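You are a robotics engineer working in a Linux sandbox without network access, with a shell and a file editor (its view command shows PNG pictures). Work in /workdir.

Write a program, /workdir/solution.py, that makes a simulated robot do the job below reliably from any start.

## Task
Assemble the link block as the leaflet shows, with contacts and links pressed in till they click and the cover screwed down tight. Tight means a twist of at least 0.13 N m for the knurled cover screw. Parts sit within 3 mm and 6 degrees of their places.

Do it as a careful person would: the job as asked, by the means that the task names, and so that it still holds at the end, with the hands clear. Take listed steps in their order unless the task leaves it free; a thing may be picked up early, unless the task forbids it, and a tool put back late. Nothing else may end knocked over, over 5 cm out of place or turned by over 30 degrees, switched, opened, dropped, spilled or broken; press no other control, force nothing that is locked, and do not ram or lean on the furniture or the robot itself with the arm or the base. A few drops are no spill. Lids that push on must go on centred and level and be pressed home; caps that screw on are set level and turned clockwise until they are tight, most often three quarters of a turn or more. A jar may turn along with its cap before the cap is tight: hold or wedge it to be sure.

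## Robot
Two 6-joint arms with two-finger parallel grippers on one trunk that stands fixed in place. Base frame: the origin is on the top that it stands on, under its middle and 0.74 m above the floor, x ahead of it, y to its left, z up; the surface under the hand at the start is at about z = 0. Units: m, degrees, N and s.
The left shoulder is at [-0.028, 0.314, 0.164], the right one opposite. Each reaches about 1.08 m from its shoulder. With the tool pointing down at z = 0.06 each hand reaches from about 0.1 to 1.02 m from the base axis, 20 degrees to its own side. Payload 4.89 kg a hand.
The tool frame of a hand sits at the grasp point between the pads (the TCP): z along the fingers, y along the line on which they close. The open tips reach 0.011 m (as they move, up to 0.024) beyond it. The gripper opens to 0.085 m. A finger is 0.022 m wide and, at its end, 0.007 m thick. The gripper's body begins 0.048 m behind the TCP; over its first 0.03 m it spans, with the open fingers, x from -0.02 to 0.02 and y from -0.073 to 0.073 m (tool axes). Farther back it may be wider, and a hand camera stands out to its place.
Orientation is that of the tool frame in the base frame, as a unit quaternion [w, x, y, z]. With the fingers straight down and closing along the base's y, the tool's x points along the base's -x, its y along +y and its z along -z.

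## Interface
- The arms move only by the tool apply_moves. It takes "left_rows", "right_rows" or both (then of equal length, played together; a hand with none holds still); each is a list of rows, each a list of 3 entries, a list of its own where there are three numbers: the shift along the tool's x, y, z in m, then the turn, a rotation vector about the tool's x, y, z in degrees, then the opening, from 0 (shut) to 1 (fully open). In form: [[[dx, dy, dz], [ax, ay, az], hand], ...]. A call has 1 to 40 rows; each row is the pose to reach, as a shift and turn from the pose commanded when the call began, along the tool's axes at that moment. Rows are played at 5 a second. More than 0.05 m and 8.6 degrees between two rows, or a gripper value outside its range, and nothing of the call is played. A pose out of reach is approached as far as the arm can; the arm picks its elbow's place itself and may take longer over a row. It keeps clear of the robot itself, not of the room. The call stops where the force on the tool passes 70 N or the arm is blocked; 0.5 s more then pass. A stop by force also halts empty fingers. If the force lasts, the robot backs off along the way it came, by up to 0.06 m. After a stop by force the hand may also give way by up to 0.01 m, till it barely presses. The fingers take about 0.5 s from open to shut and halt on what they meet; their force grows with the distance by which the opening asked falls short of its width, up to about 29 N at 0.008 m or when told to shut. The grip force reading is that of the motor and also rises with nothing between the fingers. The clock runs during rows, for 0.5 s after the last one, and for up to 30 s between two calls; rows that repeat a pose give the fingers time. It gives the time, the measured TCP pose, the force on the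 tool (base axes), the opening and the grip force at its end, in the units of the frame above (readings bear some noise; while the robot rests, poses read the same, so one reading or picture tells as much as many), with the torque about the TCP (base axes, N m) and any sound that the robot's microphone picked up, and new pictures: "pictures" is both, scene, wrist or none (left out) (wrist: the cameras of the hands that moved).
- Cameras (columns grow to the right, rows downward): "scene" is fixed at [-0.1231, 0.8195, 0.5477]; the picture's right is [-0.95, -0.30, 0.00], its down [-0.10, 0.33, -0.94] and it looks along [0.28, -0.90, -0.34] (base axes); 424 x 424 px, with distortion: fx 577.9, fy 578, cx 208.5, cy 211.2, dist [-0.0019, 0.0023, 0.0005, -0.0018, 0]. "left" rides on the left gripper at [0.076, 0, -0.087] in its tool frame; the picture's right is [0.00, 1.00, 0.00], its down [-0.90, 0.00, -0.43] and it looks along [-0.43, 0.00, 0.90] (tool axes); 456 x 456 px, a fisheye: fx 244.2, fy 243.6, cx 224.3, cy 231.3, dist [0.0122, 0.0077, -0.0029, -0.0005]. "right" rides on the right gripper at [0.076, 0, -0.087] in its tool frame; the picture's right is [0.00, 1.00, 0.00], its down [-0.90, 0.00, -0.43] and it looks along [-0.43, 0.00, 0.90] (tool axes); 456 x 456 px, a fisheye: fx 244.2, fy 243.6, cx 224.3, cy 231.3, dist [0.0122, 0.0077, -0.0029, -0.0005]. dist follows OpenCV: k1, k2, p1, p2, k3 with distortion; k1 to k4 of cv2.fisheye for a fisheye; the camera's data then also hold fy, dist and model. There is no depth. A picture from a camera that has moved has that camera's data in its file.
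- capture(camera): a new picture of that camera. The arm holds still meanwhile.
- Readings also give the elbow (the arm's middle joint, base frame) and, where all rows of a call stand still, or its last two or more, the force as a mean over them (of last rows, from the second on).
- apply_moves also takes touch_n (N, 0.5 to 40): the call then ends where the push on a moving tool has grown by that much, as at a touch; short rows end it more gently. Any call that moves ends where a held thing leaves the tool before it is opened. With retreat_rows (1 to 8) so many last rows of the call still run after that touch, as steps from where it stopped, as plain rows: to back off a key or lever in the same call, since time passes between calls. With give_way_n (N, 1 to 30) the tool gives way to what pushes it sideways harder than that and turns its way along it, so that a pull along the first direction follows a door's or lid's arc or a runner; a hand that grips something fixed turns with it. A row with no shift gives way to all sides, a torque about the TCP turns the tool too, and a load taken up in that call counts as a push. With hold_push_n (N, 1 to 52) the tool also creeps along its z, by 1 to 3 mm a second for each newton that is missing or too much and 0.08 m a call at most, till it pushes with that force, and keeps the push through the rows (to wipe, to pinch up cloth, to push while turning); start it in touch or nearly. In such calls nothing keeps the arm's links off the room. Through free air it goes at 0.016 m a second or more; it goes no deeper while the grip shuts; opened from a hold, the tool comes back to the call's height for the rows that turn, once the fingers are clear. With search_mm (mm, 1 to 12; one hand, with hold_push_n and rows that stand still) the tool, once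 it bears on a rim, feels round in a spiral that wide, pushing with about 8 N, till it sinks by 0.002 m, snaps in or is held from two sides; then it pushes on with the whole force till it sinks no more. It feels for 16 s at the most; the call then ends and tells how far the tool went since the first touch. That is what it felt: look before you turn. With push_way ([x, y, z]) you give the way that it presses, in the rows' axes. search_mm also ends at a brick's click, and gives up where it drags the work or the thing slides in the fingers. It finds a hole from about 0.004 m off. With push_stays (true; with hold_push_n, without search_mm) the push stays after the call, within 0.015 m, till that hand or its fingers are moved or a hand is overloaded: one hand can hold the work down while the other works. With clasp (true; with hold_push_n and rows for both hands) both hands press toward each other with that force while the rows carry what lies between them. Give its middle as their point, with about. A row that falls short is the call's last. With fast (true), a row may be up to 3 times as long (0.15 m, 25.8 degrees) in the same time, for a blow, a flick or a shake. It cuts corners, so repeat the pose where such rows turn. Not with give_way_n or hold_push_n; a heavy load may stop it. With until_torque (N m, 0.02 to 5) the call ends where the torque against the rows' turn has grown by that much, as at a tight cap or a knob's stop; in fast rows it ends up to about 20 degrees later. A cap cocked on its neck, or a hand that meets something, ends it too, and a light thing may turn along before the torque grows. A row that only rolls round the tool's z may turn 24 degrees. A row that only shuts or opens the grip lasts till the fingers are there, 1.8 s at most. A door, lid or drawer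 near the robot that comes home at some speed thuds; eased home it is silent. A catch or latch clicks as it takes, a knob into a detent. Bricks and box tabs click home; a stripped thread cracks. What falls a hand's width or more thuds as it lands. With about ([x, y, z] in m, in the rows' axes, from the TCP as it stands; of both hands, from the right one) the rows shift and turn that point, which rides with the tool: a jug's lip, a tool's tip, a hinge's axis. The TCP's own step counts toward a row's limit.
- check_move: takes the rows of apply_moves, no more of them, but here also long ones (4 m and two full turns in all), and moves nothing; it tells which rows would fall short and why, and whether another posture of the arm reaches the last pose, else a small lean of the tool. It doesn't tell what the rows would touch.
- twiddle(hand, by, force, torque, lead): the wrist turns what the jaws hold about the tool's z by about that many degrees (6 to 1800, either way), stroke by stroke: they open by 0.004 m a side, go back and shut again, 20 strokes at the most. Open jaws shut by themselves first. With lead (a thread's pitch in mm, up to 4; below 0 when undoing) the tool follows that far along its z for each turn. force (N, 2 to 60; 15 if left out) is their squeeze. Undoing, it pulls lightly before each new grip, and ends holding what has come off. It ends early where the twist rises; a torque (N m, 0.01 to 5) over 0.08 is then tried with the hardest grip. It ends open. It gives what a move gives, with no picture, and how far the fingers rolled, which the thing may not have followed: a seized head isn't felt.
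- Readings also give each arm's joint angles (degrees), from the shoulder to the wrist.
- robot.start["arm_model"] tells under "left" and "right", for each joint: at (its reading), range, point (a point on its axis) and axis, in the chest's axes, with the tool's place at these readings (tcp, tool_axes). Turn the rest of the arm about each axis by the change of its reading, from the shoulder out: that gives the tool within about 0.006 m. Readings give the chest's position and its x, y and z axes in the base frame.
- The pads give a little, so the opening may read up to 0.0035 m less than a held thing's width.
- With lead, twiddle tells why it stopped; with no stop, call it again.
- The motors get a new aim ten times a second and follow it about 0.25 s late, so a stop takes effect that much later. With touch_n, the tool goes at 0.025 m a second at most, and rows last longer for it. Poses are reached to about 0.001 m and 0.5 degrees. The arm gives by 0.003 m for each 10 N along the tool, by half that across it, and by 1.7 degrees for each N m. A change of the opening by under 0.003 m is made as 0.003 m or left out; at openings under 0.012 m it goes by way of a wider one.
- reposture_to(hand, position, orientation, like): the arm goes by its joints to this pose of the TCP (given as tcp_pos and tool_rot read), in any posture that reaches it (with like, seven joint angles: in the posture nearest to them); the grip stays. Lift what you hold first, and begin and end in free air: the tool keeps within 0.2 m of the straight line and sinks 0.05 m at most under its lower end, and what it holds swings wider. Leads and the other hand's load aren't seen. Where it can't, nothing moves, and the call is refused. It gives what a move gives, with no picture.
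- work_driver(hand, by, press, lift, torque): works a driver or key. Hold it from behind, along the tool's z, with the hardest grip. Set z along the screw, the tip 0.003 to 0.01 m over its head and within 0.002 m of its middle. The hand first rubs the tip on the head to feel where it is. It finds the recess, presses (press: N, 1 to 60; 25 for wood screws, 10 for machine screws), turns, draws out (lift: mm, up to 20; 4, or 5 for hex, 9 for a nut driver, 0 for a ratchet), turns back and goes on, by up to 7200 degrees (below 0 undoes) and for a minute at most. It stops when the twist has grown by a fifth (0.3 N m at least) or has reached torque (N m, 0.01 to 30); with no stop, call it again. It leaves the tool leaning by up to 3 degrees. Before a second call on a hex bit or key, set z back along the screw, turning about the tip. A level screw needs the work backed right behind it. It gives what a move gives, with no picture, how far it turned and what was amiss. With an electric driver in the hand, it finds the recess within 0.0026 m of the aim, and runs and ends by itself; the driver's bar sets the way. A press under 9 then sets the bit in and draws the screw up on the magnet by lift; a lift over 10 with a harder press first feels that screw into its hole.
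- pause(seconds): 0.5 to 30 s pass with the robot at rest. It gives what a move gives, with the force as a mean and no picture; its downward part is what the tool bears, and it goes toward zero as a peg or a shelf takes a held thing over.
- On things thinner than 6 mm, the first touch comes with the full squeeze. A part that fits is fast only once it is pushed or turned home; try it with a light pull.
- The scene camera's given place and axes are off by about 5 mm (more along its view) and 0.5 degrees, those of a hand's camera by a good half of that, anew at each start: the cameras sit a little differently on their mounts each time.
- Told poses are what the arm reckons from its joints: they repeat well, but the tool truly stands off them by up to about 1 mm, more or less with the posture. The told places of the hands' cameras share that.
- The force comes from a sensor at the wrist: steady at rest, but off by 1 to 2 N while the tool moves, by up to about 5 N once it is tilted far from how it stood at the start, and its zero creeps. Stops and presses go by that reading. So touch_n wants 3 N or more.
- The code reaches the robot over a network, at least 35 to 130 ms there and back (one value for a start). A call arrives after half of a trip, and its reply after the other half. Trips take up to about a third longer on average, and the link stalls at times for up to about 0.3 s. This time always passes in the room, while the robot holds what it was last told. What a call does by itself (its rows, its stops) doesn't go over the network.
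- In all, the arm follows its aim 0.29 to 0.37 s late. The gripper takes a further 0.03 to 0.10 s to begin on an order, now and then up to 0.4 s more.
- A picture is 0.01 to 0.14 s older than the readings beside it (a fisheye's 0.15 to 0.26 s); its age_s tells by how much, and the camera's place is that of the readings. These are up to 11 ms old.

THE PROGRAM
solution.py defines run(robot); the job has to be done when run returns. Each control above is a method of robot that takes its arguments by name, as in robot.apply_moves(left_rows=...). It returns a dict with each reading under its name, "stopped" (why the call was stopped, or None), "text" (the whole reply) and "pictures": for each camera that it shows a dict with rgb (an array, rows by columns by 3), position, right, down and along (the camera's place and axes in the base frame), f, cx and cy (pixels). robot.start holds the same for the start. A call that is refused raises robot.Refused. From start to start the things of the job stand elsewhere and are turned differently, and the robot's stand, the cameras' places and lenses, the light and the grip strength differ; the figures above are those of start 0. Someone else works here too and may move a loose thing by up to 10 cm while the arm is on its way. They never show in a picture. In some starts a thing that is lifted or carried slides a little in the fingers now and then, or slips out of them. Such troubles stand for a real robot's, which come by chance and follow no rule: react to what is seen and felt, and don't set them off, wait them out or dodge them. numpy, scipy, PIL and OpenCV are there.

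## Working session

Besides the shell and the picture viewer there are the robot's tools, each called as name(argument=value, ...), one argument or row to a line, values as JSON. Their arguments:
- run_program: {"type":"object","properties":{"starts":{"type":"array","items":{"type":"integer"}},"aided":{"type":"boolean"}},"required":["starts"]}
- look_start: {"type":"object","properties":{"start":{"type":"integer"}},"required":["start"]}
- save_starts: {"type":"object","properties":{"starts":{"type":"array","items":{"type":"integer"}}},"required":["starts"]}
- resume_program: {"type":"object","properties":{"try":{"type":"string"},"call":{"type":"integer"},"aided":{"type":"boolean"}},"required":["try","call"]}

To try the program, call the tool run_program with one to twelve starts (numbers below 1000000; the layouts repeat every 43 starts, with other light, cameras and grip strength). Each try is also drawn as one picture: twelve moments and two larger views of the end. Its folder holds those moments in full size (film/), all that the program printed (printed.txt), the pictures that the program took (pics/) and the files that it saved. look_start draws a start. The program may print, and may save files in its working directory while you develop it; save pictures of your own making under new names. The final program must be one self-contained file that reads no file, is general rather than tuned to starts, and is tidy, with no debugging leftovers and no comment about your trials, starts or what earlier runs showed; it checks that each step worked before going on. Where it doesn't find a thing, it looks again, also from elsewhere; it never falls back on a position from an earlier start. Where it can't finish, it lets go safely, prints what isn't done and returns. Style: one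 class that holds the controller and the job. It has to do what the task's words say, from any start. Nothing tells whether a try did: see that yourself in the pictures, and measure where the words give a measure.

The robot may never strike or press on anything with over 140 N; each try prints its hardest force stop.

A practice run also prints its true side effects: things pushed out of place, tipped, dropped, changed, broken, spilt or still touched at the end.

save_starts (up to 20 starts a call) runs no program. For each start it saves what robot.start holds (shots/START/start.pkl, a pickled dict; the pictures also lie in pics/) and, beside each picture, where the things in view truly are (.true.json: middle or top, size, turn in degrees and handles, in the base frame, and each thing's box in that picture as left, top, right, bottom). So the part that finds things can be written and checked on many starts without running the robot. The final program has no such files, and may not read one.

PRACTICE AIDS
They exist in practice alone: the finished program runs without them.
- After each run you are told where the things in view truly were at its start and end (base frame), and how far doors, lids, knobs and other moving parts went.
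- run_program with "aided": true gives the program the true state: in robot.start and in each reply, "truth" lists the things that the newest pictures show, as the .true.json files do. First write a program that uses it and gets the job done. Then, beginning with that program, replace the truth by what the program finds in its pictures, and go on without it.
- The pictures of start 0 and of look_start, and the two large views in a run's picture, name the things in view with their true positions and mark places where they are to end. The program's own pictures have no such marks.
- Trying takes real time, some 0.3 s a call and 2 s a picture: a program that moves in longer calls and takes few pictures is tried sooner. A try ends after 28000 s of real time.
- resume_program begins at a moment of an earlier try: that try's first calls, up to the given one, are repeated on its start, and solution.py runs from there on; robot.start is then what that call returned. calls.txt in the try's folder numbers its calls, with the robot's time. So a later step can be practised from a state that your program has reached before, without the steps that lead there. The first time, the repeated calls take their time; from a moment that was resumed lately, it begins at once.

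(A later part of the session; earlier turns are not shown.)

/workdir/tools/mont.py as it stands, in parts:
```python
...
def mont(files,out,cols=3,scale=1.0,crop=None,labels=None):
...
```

```bash
cd /workdir; ls runs/004_start0 runs/004_start0/pics runs/004_start0/film; cat runs/004_start0/calls.txt | cut -c1-200; head -c 1500 runs/004_start0/printed.txt
```

```text
runs/004_start0:
calls.txt
film
film.png
pics
printed.txt
solution.py

runs/004_start0/film:
00_0s.png
01_6s.png
02_6s.png
03_11s.png
04_11s.png
05_17s.png
06_17s.png
07_22s.png
08_22s.png
09_29s.png
10_29s.png
11_29s.png

runs/004_start0/pics:
000_left.json
000_left.png
000_right.json
000_right.png
000_scene.json
000_scene.png
002_right.json
002_right.png
003_right.json
003_right.png
005_right.json
005_right.png
006_right.json
006_right.png
007_right.json
007_right.png
009_right.json
009_right.png
010_right.json
010_right.png
013_right.json
013_right.png
014_right.json
014_right.png
015_right.json
015_right.png
017_right.json
017_right.png
018_right.json
018_right.png
019_right.json
019_right.png
020_right.json
020_right.png
021_right.json
021_right.png
1 1.6 s apply_moves
2 3.6 s apply_moves
3 5.5 s apply_moves
4 7.4 s apply_moves
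5 9.2 s apply_moves
6 11.0 s apply_moves
7 12.8 s apply_moves
8 14.6 s apply_moves
9 16.8 s apply_moves
10 18.6 s apply_moves
11 20.2 s apply_moves
12 22.2 s apply_moves
13 23.1 s apply_moves
14 24.9 s apply_moves
15 26.1 s apply_moves
16 27.1 s apply_moves
17 29.0 s apply_moves
dict_keys(['stopped', 'text', 'time_s', 'left_tcp_pos', 'left_tool_rot', 'left_force', 'left_ft_torque', 'left_opening', 'left_finger_force', 'left_joint angles', 'left_elbow', 'right_tcp_pos', 'right_tool_rot', 'right_force', 'right_ft_torque', 'right_opening', 'right_finger_force', 'right_joint angles', 'right_elbow', 'chest position', 'chest axes', 'truth', 'pictures', 'arm_model'])
[{'name': 'blue contact base', 'centre': [0.354, -0.233, 0.036], 'size': [0.168, 0.088, 0.072], 'yaw': -84.0, 'tilt': 0, 'foot_top_z': [0.0, 0.073]}, {'name': 'white phase barrier', 'centre': [0.342, -0.389, 0.027], 'size': [0.003, 0.076, 0.042], 'yaw': -101.0, 'tilt': 0, 'foot_top_z': [0.006, 0.048]}, {'name': 'white phase barrier', 'centre': [0.334, -0.431, 0.027], 'size': [0.003, 0.076, 0.042], 'yaw': -101.0, 'tilt': 0, 'foot_top_z': [0.006, 0.048]}, {'name': 'amber clear cover', 'centre': [0.189, -0.229, 0.032], 'size': [0.164, 0.054, 0.019], 'yaw': -113.0, 'tilt': 0, 'foot_top_z': [0.022, 0.041]}, {'name': 'heavy fork contact', 'centre': [0.24, 0.028, 0.024], 'size': [0.016, 0.013, 0.04], 'yaw': -71.0, 'tilt': 0, 'foot_top_z': [0.004, 0.044]}, {'name': 'heavy fork contact', 'centre': [0.22, -0.035, 0.024], 'size': [0.016, 0.013, 0.04], 'yaw': -129.0, 'tilt': 0, 'foot_top_z': [0.004, 0.044]}, {'name': 'heavy fork contact', 'centre': [0.298, 0.01, 0.024], 'size': [0.016, 0.013, 0.04], 'yaw': -97.0, 'tilt': 0, 'foot_top_z': [0.004, 0.044]}, {'name': 'heavy fork contact', 'centre': [0.278, -0.
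```

View /workdir/runs/004_start0/film.png

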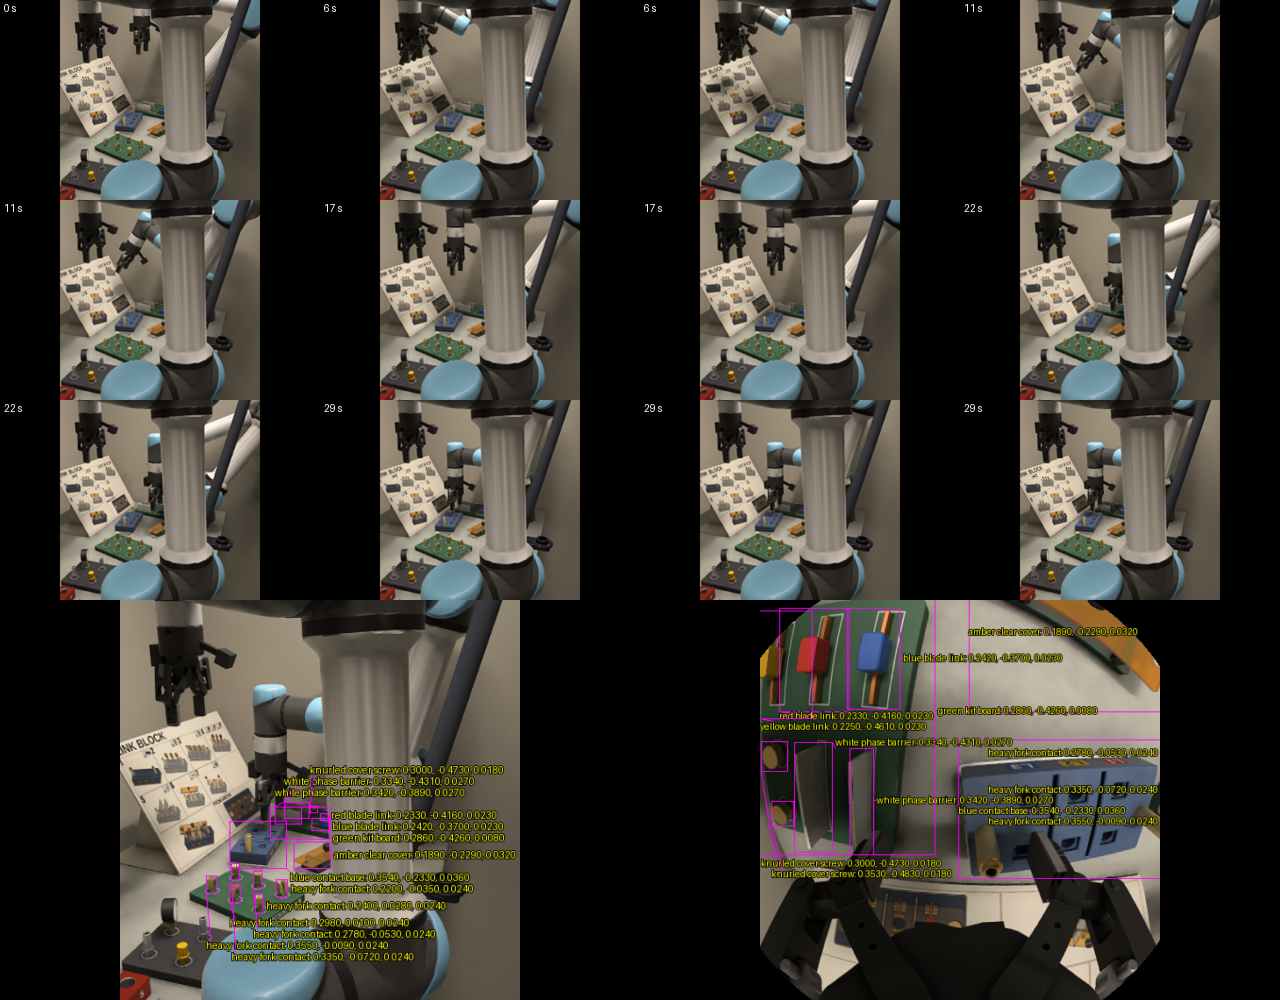

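```bash
cd /workdir; cat > tools/cam.py <<'E'
import numpy as np, json, cv2
from PIL import Image
def load(f):
    c=json.load(open(f.replace('.png','.json'))); c={k:(np.array(v) if isinstance(v,list) else v) for k,v in c.items()}
    c['rgb']=np.array(Image.open(f).convert('RGB')); return c
def proj(c,P):
    P=np.asarray(P,float); d=P-c['position']; x=d@c['right'];y=d@c['down'];z=d@c['along']; k=c['dist']
    if c['model']=='fisheye':
        r=np.hypot(x,y)+1e-12; t=np.arctan2(r,z); td=t*(1+k[0]*t**2+k[1]*t**4+k[2]*t**6+k[3]*t**8)
        return np.stack([c['cx']+c['f']*td*x/r,c['cy']+c['fy']*td*y/r],-1)
    x=x/z;y=y/z;r2=x*x+y*y;s=1+k[0]*r2+k[1]*r2*r2
    return np.stack([c['cx']+c['f']*(x*s+2*k[2]*x*y+k[3]*(r2+2*x*x)),c['cy']+c['fy']*(y*s+k[2]*(r2+2*y*y)+2*k[3]*x*y)],-1)
def ray(c,uv):
    uv=np.asarray(uv,float);x=(uv[...,0]-c['cx'])/c['f'];y=(uv[...,1]-c['cy'])/c['fy'];k=c['dist']
    td=np.hypot(x,y)+1e-12;t=td.copy()
    for _ in range(8): t=td/(1+k[0]*t**2+k[1]*t**4+k[2]*t**6+k[3]*t**8)
    s=np.sin(t)/td
    return (x*s)[...,None]*c['right']+(y*s)[...,None]*c['down']+np.cos(t)[...,None]*c['along']
def onz(c,uv,z):
    d=ray(c,uv); return c['position']+d*((z-c['position'][2])/d[...,2])[...,None]
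def plane(c,o,u,v,w,h,res):
    a=(np.arange(int(w/res))+.5)*res-w/2;b=(np.arange(int(h/res))+.5)*res-h/2
    P=np.array(o)+a[None,:,None]*np.array(u)+b[:,None,None]*np.array(v)
    m=proj(c,P).astype(np.float32)
    return cv2.remap(c['rgb'],m[...,0],m[...,1],cv2.INTER_CUBIC)
def ortho(c,o,w,h,res,yaw=0):
    a=np.radians(yaw);f=np.array([np.cos(a),np.sin(a),0]);l=np.array([-np.sin(a),np.cos(a),0])
    return plane(c,o,-l,-f,w,h,res)
E
python3 - <<'E'
import sys; sys.path.insert(0,'tools')
from cam import *; from mont import mont
import glob
fs=sorted(glob.glob('runs/004_start0/pics/*_right.png'))[1:8]
mont([np.ascontiguousarray(load(f)['rgb'][::-1,::-1][100:]) for f in fs[1:]],'v/a.png',2,2.0)
mont([np.ascontiguousarray(load(f)['rgb'][::-1,::-1]) for f in fs[:1]],'v/b.png',1,2.5)
E
```

```text
(no output)
```

View /workdir/v/a.png

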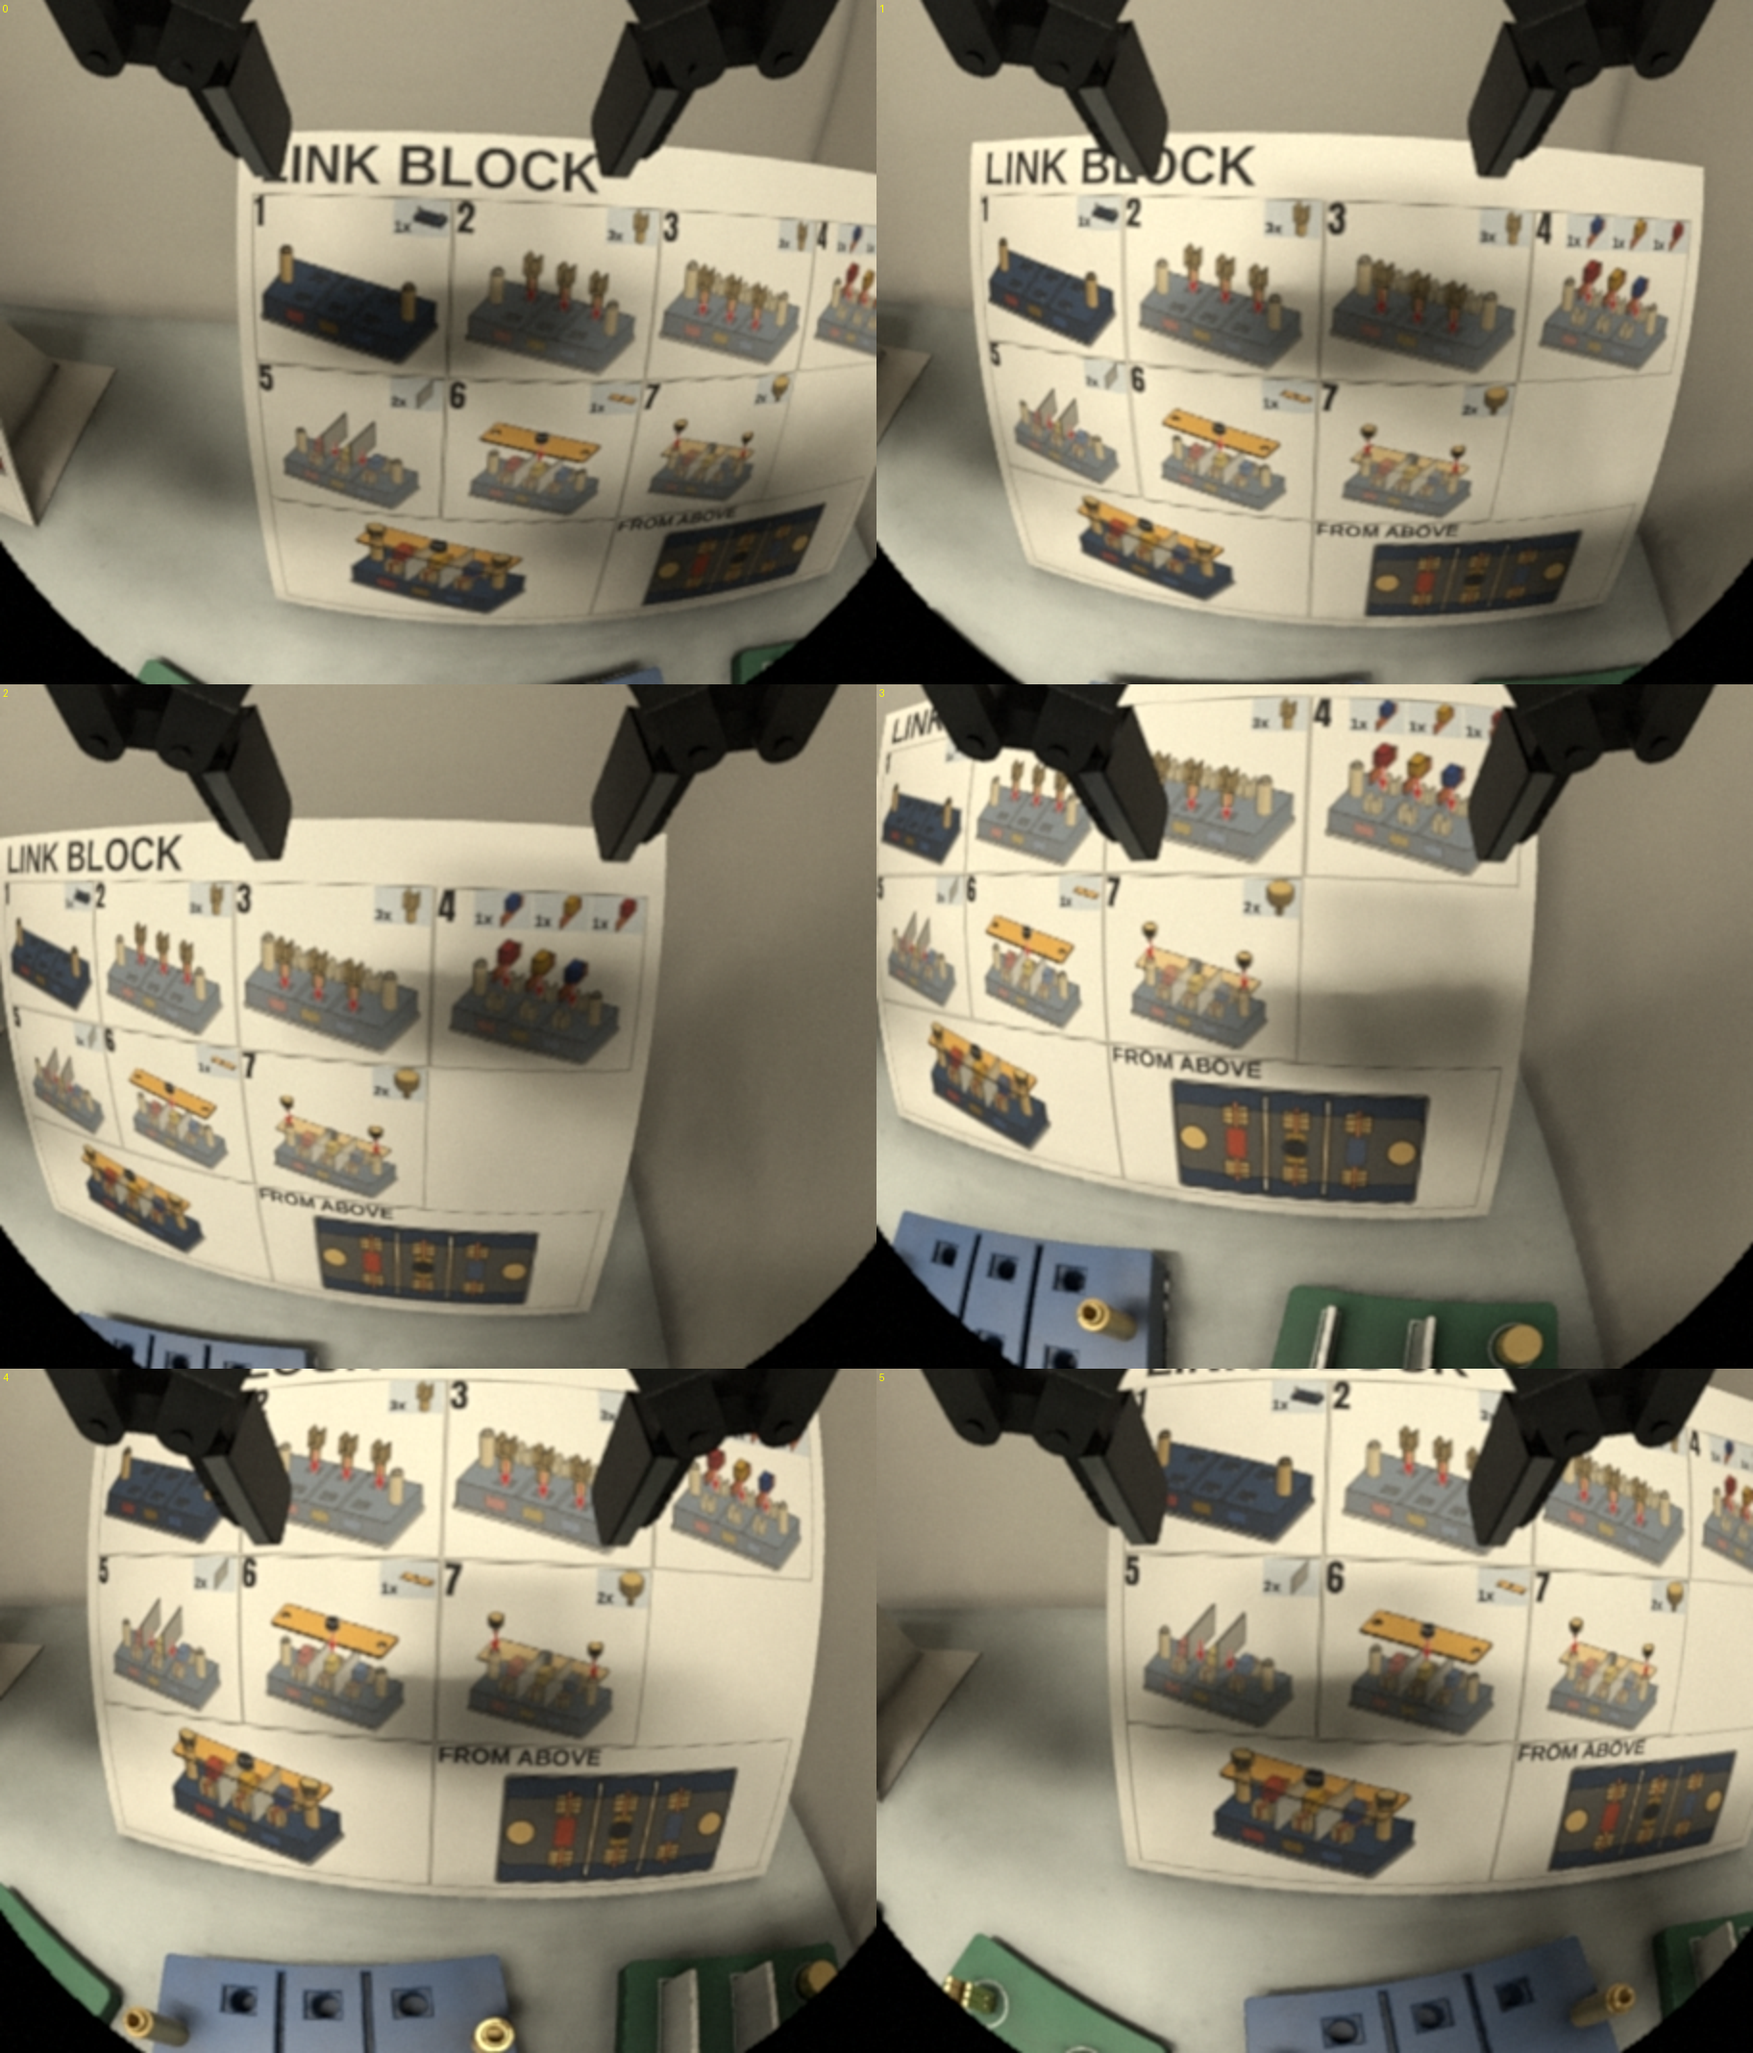

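```bash
cd /workdir; python3 - <<'E'
import sys; sys.path.insert(0,'tools')
from cam import *; from mont import mont
import glob
fs=sorted(glob.glob('runs/004_start0/pics/*_right.png'))[8:]
mont([np.ascontiguousarray(load(f)['rgb'][::-1,::-1][100:]) for f in [fs[1],fs[2],fs[4],fs[-1]]],'v/a.png',2,1.8)
E
```

```text
(no output)
```

View /workdir/v/a.png

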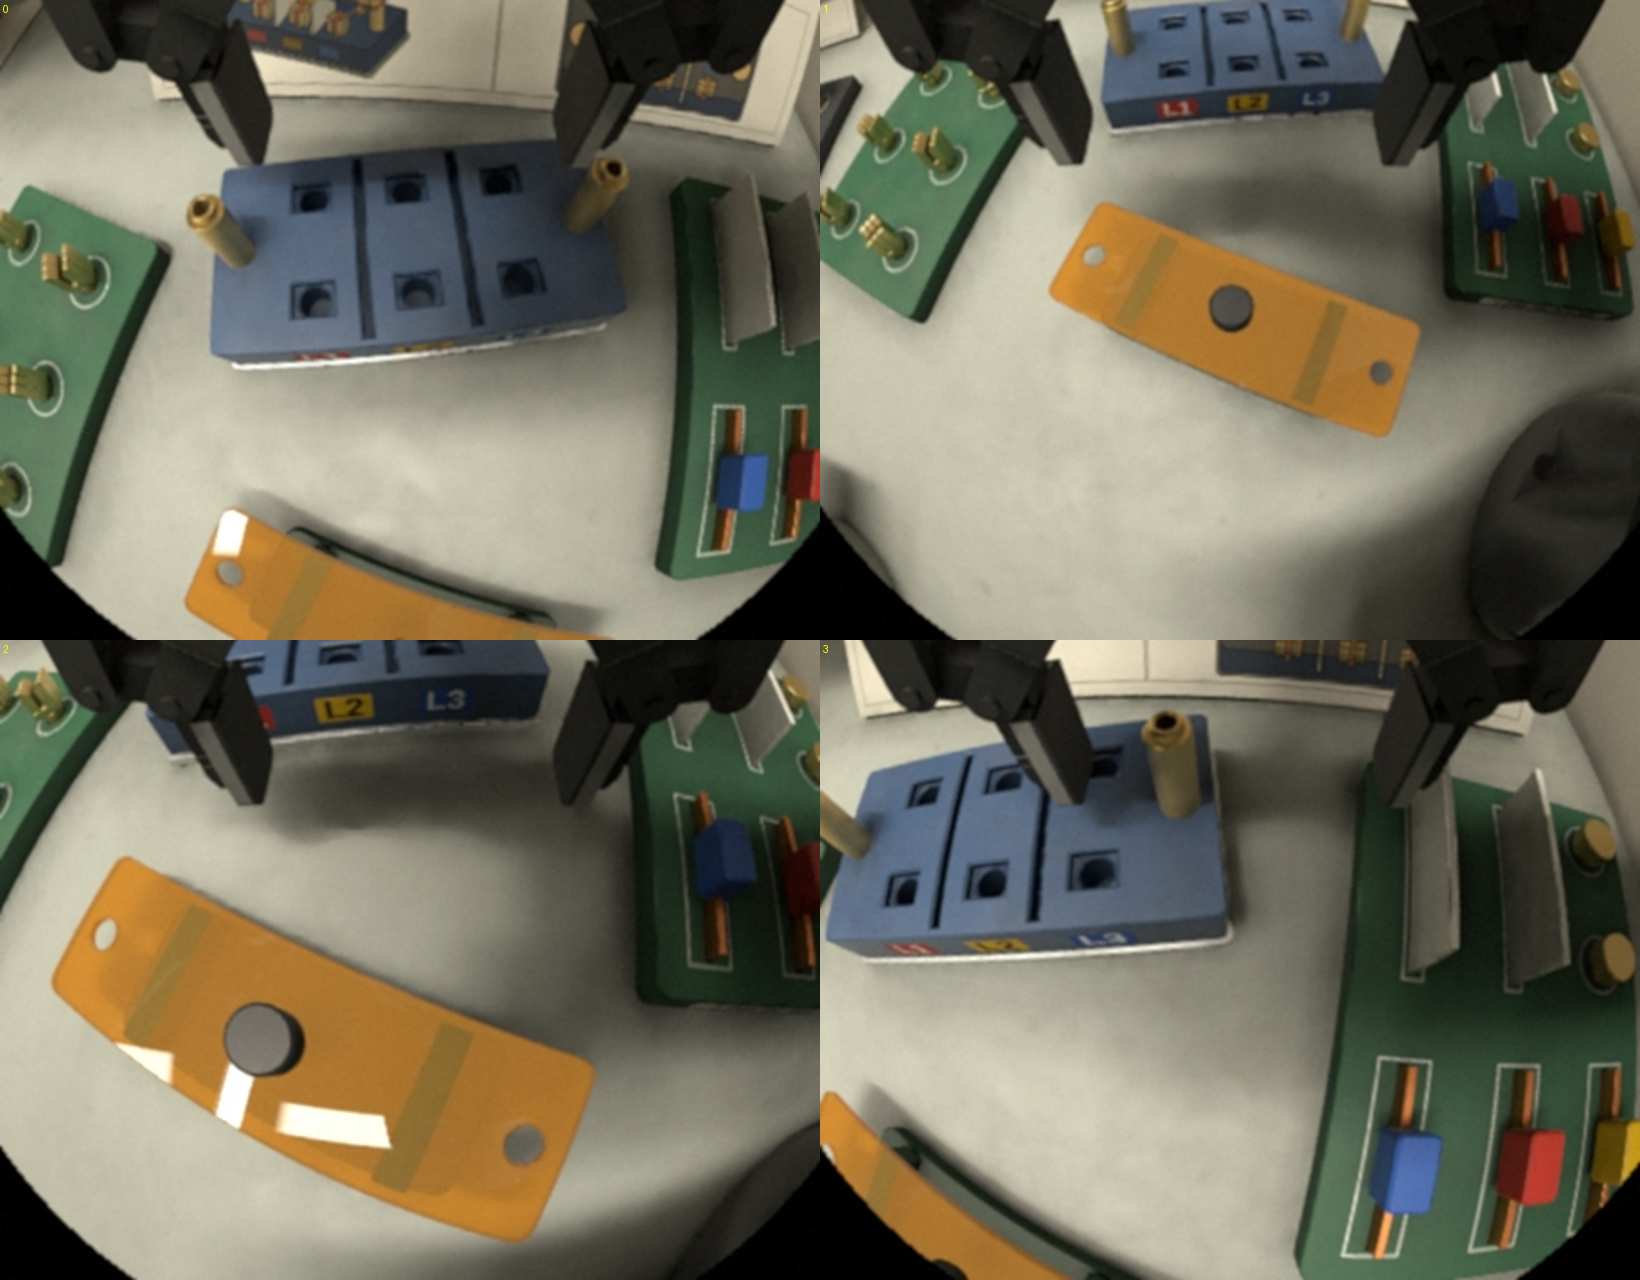

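```bash
cd /workdir; cat > tools/head.py <<'E'
import numpy as np, pickle, cv2
from scipy.spatial.transform import Rotation as Rot
def q2R(q): return Rot.from_quat([q[1],q[2],q[3],q[0]]).as_matrix()
DOWN=np.diag([-1.,1,-1])
def Rz(a): return Rot.from_euler('z',a,degrees=True).as_matrix()
def Ry(a): return Rot.from_euler('y',a,degrees=True).as_matrix()
def Rx(a): return Rot.from_euler('x',a,degrees=True).as_matrix()
def D(a): return Rz(a)@DOWN
CAM=np.array([0.076,0,-0.087]); ALONG=np.array([-0.43,0,0.903])
class J:
    def __init__(s,robot):
        s.r=robot; s.last=robot.start; s.n=0; s.cmd={}; s.o={}
        for h in('left','right'): s.sync(h); s.o[h]=min(1,robot.start[h+'_opening']/0.085)
    def sync(s,h): s.cmd[h]=(np.array(s.last[h+'_tcp_pos']),q2R(s.last[h+'_tool_rot']))
    def rows(s,h,p,R,o,step=0.04,ang=8):
        p0,R0=s.cmd[h]; d=R0.T@(np.array(p)-p0); rv=Rot.from_matrix(R0.T@R).as_rotvec(degrees=True)
        n=int(max(1,np.ceil(np.linalg.norm(d)/step),np.ceil(np.linalg.norm(rv)/ang)))
        return [[list(d*i/n),list(rv*i/n),o] for i in range(1,n+1)]
    def keep(s,r,tag):
        for c,p in r.get('pictures',{}).items():
            s.n+=1
            pickle.dump({'pic':p,'r':{k:v for k,v in r.items() if k!='pictures'}},open(f'{tag}_{c}_{s.n:03d}.pkl','wb'))
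    def go(s,h,p,R=None,o=None,step=0.04,tag=None,hold=2,**k):
        if R is None: R=s.cmd[h][1]
        if o is None: o=s.o[h]
        s.o[h]=o
        rows=s.rows(h,p,R,o,step); rows+=[rows[-1]]*hold
        if tag and 'pictures' not in k: k['pictures']='wrist'
        r=s.r.apply_moves(**{h+'_rows':rows},**k); s.cmd[h]=(np.array(p,float),R); s.last=r
        if r['stopped'] or 'hold_push_n' in k: s.sync(h)
        extra=[l for l in r['text'].split('\n') if not l.startswith(('left_','right_','chest','time_s','right joints','left joints','pictures'))]
        print('go',h[0],np.round(p,4),r[h+'_tcp_pos'],'F',r[h+'_force'],'o',r[h+'_opening'],r[h+'_finger_force'],'j',[round(x) for x in r[h+'_joint angles']],r['time_s'],extra or '')
        if tag: s.keep(r,tag)
        return r
    def check(s,h,p,R,o=1):
        rows=s.rows(h,p,R,o,1,400)
        return s.r.check_move(**{h+'_rows':rows})
    def look(s,h,t,dist,R,o=None,tag='v'):
        p=np.array(t)-R@ALONG*dist-R@CAM
        return s.go(h,p,R,o,tag=tag)
E
cat tools/head.py - > solution.py <<'E'
def run(robot):
    j=J(robot); h='right'
    j.go('left',[0.33,0.25,0.35],DOWN)
    j.go(h,[0.33,-0.28,0.25],DOWN)
    for p,a in [([0.225,-0.461,0.03],-11),([0.225,-0.461,0.03],169),([0.242,-0.37,0.03],-11),([0.242,-0.37,0.03],169),([0.189,-0.229,0.035],-23),([0.189,-0.229,0.035],157),([0.189,-0.229,0.035],67),([0.189,-0.229,0.035],-113),([0.24,0.028,0.035],0),([0.3,-0.473,0.025],0)]:
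        r=j.check(h,p,D(a)); print(p,a,{k:v for k,v in r.items() if k!='pictures'})
    B=np.array([0.354,-0.233,0.026])
    for a in (0,45,90,-45,-90):
        j.go(h,B+[0,0,0.13],D(a),tag='base')
    for a in (-45,0,45):
        j.go(h,B+Rz(a)@[0.04,0,0.075],D(a),tag='base')
    j.go(h,B+[0.0,0,0.06],D(6),o=0.2,tag='base')
    j.go(h,B+[0.05,0,0.06],D(6),o=0.2,tag='base')
    j.go(h,B+[0,0,0.13],D(0),o=1)
    C=np.array([0.335,-0.072,0.024])
    j.go(h,[0.32,-0.02,0.15],D(0),tag='con')
    for a in (24,69,114):
        j.go(h,C+[0,0,0.05],D(a),tag='con')
    j.go(h,C+Rz(24)@[0.06,0,0.045],D(24),tag='con')
E
```

```text
(no output)
```

run_program(
  starts=[0],
)

```text
start 0: the program ran to its end; ended at 45 s after 28 calls; force stops 0; side effects: none; picture: runs/005_start0/film.png
truly, at the start (base frame, m): blue contact base middle [0.354, -0.233, 0.036], turned -84.0 degrees; white phase barrier middle [0.342, -0.389, 0.027], turned -101.0 degrees; white phase barrier middle [0.334, -0.431, 0.027], turned -101.0 degrees; amber clear cover middle [0.189, -0.229, 0.032], turned -113.0 degrees; heavy fork contact middle [0.24, 0.028, 0.024], turned -71.0 degrees; heavy fork contact middle [0.22, -0.035, 0.024], turned -129.0 degrees; heavy fork contact middle [0.298, 0.01, 0.024], turned -97.0 degrees; heavy fork contact middle [0.278, -0.053, 0.024], turned -80.0 degrees; heavy fork contact middle [0.355, -0.009, 0.024], turned -86.0 degrees; heavy fork contact middle [0.335, -0.072, 0.024], turned -66.0 degrees; red blade link middle [0.233, -0.416, 0.023], turned -101.0 degrees; yellow blade link middle [0.225, -0.461, 0.023], turned -101.0 degrees; blue blade link middle [0.242, -0.37, 0.023], turned -101.0 degrees; knurled cover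 screw middle [0.3, -0.473, 0.018], turned 29.0 degrees; knurled cover screw middle [0.353, -0.483, 0.018], turned 50.0 degrees; link block leaflet middle [0.543, -0.283, 0.133], turned -94.0 degrees
truly, at the end (base frame, m): blue contact base middle [0.354, -0.233, 0.036], turned -84.0 degrees; white phase barrier middle [0.342, -0.389, 0.027], turned -101.0 degrees; white phase barrier middle [0.334, -0.431, 0.027], turned -101.0 degrees; amber clear cover middle [0.189, -0.229, 0.032], turned -113.0 degrees; heavy fork contact middle [0.24, 0.028, 0.024], turned -71.0 degrees; heavy fork contact middle [0.22, -0.035, 0.024], turned -129.0 degrees; heavy fork contact middle [0.298, 0.01, 0.024], turned -97.0 degrees; heavy fork contact middle [0.278, -0.053, 0.024], turned -80.0 degrees; heavy fork contact middle [0.355, -0.009, 0.024], turned -86.0 degrees; heavy fork contact middle [0.335, -0.072, 0.024], turned -66.0 degrees; red blade link middle [0.233, -0.416, 0.023], turned -101.0 degrees; yellow blade link middle [0.225, -0.461, 0.023], turned -101.0 degrees; blue blade link middle [0.242, -0.37, 0.023], turned -101.0 degrees; knurled cover screw middle [0.3, -0.473, 0.018], turned 29.0 degrees; knurled cover screw middle [0.353, -0.483, 0.018], turned 50.0 degrees; green kit board middle [0.288, -0.022, 0.008], turned -108.0 degrees
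ext': "right hand would fall short: row 1 (row 1: the arm would meet the robot's body; short by 0.011 m and 0.0 degrees; no clear posture reaches the last pose from here; it does with the tool turned by [-11.0, 11.0, 0.0] degrees about the base axes)", 'right hand would fall short': "row 1 (row 1: the arm would meet the robot's body; short by 0.011 m and 0.0 degrees; no clear posture reaches the last pose from here; it does with the tool turned by [-11.0, 11.0, 0.0] degrees about the base axes)"}
go r [ 0.354 -0.233  0.156] [0.3534, -0.2335, 0.1562] F [-0.4, -0.2, 0.8] o 0.0852 0.1 j [10, -18, 0, 134, 116, 90, 10] 7.2 
go r [ 0.354 -0.233  0.156] [0.3534, -0.2335, 0.1561] F [-0.5, -0.2, 0.1] o 0.0852 0.0 j [10, -18, 0, 134, 116, 90, -36] 9.6 
go r [ 0.354 -0.233  0.156] [0.3535, -0.2335, 0.1559] F [-0.2, -0.7, 0.2] o 0.0852 0.1 j [10, -18, 0, 134, 116, 90, -80] 12.0 
go r [ 0.354 -0.233  0.156] [0.3536, -0.2336, 0.1561] F [-0.5, -0.6, 0.0] o 0.0852 0.1 j [10, -18, 0, 134, 116, 90, 55] 16.6 
go r [ 0.354 -0.233  0.156] [0.3536, -0.2336, 0.156] F [0.1, -0.5, 0.2] o 0.0852 0.0 j [10, -18, 0, 134, 116, 90, 100] 19.0 
go r [ 0.3823 -0.2613  0.101 ] [0.3819, -0.2611, 0.1012] F [-0.3, -0.5, 0.2] o 0.0852 0.0 j [4, -11, 0, 138, 128, 90, 49] 21.4 
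go r [ 0.394 -0.233  0.101] [0.394, -0.2328, 0.1016] F [0.4, -1.1, 0.5] o 0.0852 0.0 j [9, -7, 0, 135, 128, 90, 9] 23.9 
go r [ 0.3823 -0.2047  0.101 ] [0.3825, -0.2046, 0.101] F [-0.6, -0.7, -0.1] o 0.0852 0.1 j [13, -6, 0, 134, 128, 90, -32] 26.3 
go r [ 0.354 -0.233  0.086] [0.3541, -0.233, 0.0862] F [0.4, 0.1, 0.7] o 0.0171 0.1 j [10, -10, 0, 141, 130, 90, 4] 28.5 
go r [ 0.404 -0.233  0.086] [0.4037, -0.2333, 0.0855] F [-0.9, -0.5, 0.2] o 0.0171 0.1 j [8, -3, 0, 135, 131, 90, 2] 30.1 
go r [ 0.354 -0.233  0.156] [0.3532, -0.2328, 0.1562] F [-0.4, -0.6, 0.2] o 0.0852 0.1 j [10, -18, 0, 134, 116, 90, 10] 31.9 
go r [ 0.32 -0.02  0.15] [0.3196, -0.0203, 0.1505] F [0.0, -0.6, -0.3] o 0.0852 0.0 j [41, 2, 0, 118, 120, 90, 41] 34.3 
go r [ 0.335 -0.072  0.074] [0.3347, -0.0724, 0.0741] F [-0.1, -0.9, 0.4] o 0.0852 0.0 j [34, 5, 0, 129, 134, 90, 10] 36.3 
go r [ 0.335 -0.072  0.074] [0.3347, -0.0723, 0.074] F [-0.9, -0.1, 0.1] o 0.0852 0.1 j [34, 5, 0, 129, 134, 90, -35] 38.7 
go r [ 0.335 -0.072  0.074] [0.3348, -0.0722, 0.0739] F [0.0, -0.2, 0.5] o 0.0852 0.0 j [34, 5, 0, 128, 134, 90, -80] 41.1 
go r [ 0.3898 -0.0476  0.069 ] [0.3897, -0.0477, 0.0689] F [-1.1, -0.1, 0.9] o 0.0852 0.1 j [33, 13, 0, 120, 133, 90, 8] 44.7
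```

```bash
cd /workdir; grep '^\[' runs/005_start0/printed.txt | sed "s/, 'right hand would.*//" | cut -c1-330; ls runs/005_start0; python3 - <<'E'
import sys; sys.path.insert(0,'tools')
from cam import *; from mont import mont
import glob,pickle
fs=sorted(glob.glob('runs/005_start0/*.pkl'),key=lambda f:f[-7:])
P=[pickle.load(open(f,'rb')) for f in fs]
mont([np.ascontiguousarray(P[i]['pic']['rgb'][::-1,::-1][100:]) for i in [8,9,11,12,13,14]],'v/a.png',2,1.8)
E
```

```text
[0.225, -0.461, 0.03] -11 {'stopped': None, 'text': "right hand would fall short: row 1 (row 1: the arm would meet the robot's body; short by 0.118 m and 4.0 degrees; no clear posture reaches the last pose from here; it does with the tool turned by [-17.0, 25.0, 0.0] degrees about the base axes)"
[0.225, -0.461, 0.03] 169 {'stopped': None, 'text': "right hand would fall short: row 1 (row 1: the arm would meet the robot's body; short by 0.09 m and 50.0 degrees; no clear posture reaches the last pose from here; it does with the tool turned by [-15.0, 3.0, 0.0] degrees about the base axes)"
[0.242, -0.37, 0.03] -11 {'stopped': None, 'text': "right hand would fall short: row 1 (row 1: the arm would meet the robot's body; short by 0.075 m and 3.0 degrees; no clear posture reaches the last pose from here; it does with the tool turned by [-8.0, 12.0, 0.0] degrees about the base axes)"
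[0.242, -0.37, 0.03] 169 {'stopped': None, 'text': "right hand would fall short: row 1 (row 1: the arm would meet the robot's body; short by 0.042 m and 28.0 degrees; no clear posture reaches the last pose from here; it does with the tool turned by [-12.0, -8.0, 0.0] degrees about the base axes)"
[0.189, -0.229, 0.035] -23 {'stopped': None, 'text': "right hand would fall short: row 1 (row 1: the arm would meet the robot's body; short by 0.014 m and 1.0 degrees; no clear posture reaches the last pose from here; it does with the tool turned by [-14.0, 6.0, 0.0] degrees about the base axes)"
[0.189, -0.229, 0.035] 157 {'stopped': None, 'text': "right hand would fall short: row 1 (row 1: the arm would meet the robot's body; short by 0.014 m and 8.0 degrees; no clear posture reaches the last pose from here; it does with the tool turned by [6.0, -14.0, 0.0] degrees about the base axes)"
[0.189, -0.229, 0.035] 67 {'stopped': None, 'text': "right hand would fall short: row 1 (row 1: the arm would meet the robot's body; short by 0.014 m and 3.0 degrees; no clear posture reaches the last pose from here; it does with the tool turned by [-14.0, -6.0, 0.0] degrees about the base axes)"
[0.189, -0.229, 0.035] -113 {'stopped': None, 'text': "right hand would fall short: row 1 (row 1: the arm would meet the robot's body; short by 0.014 m and 6.0 degrees; no clear posture reaches the last pose from here; it does with the tool turned by [6.0, 14.0, 0.0] degrees about the base axes)"
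[0.24, 0.028, 0.035] 0 {'stopped': None, 'text': 'every row is in reach', 'every row is in reach': ''}
[0.3, -0.473, 0.025] 0 {'stopped': None, 'text': "right hand would fall short: row 1 (row 1: the arm would meet the robot's body; short by 0.011 m and 0.0 degrees; no clear posture reaches the last pose from here; it does with the tool turned by [-11.0, 11.0, 0.0] degrees about the base axes)"
base_right_001.pkl
base_right_002.pkl
base_right_003.pkl
base_right_004.pkl
base_right_005.pkl
base_right_006.pkl
base_right_007.pkl
base_right_008.pkl
base_right_009.pkl
base_right_010.pkl
calls.txt
con_right_011.pkl
con_right_012.pkl
con_right_013.pkl
con_right_014.pkl
con_right_015.pkl
film
film.png
pics
printed.txt
solution.py
```

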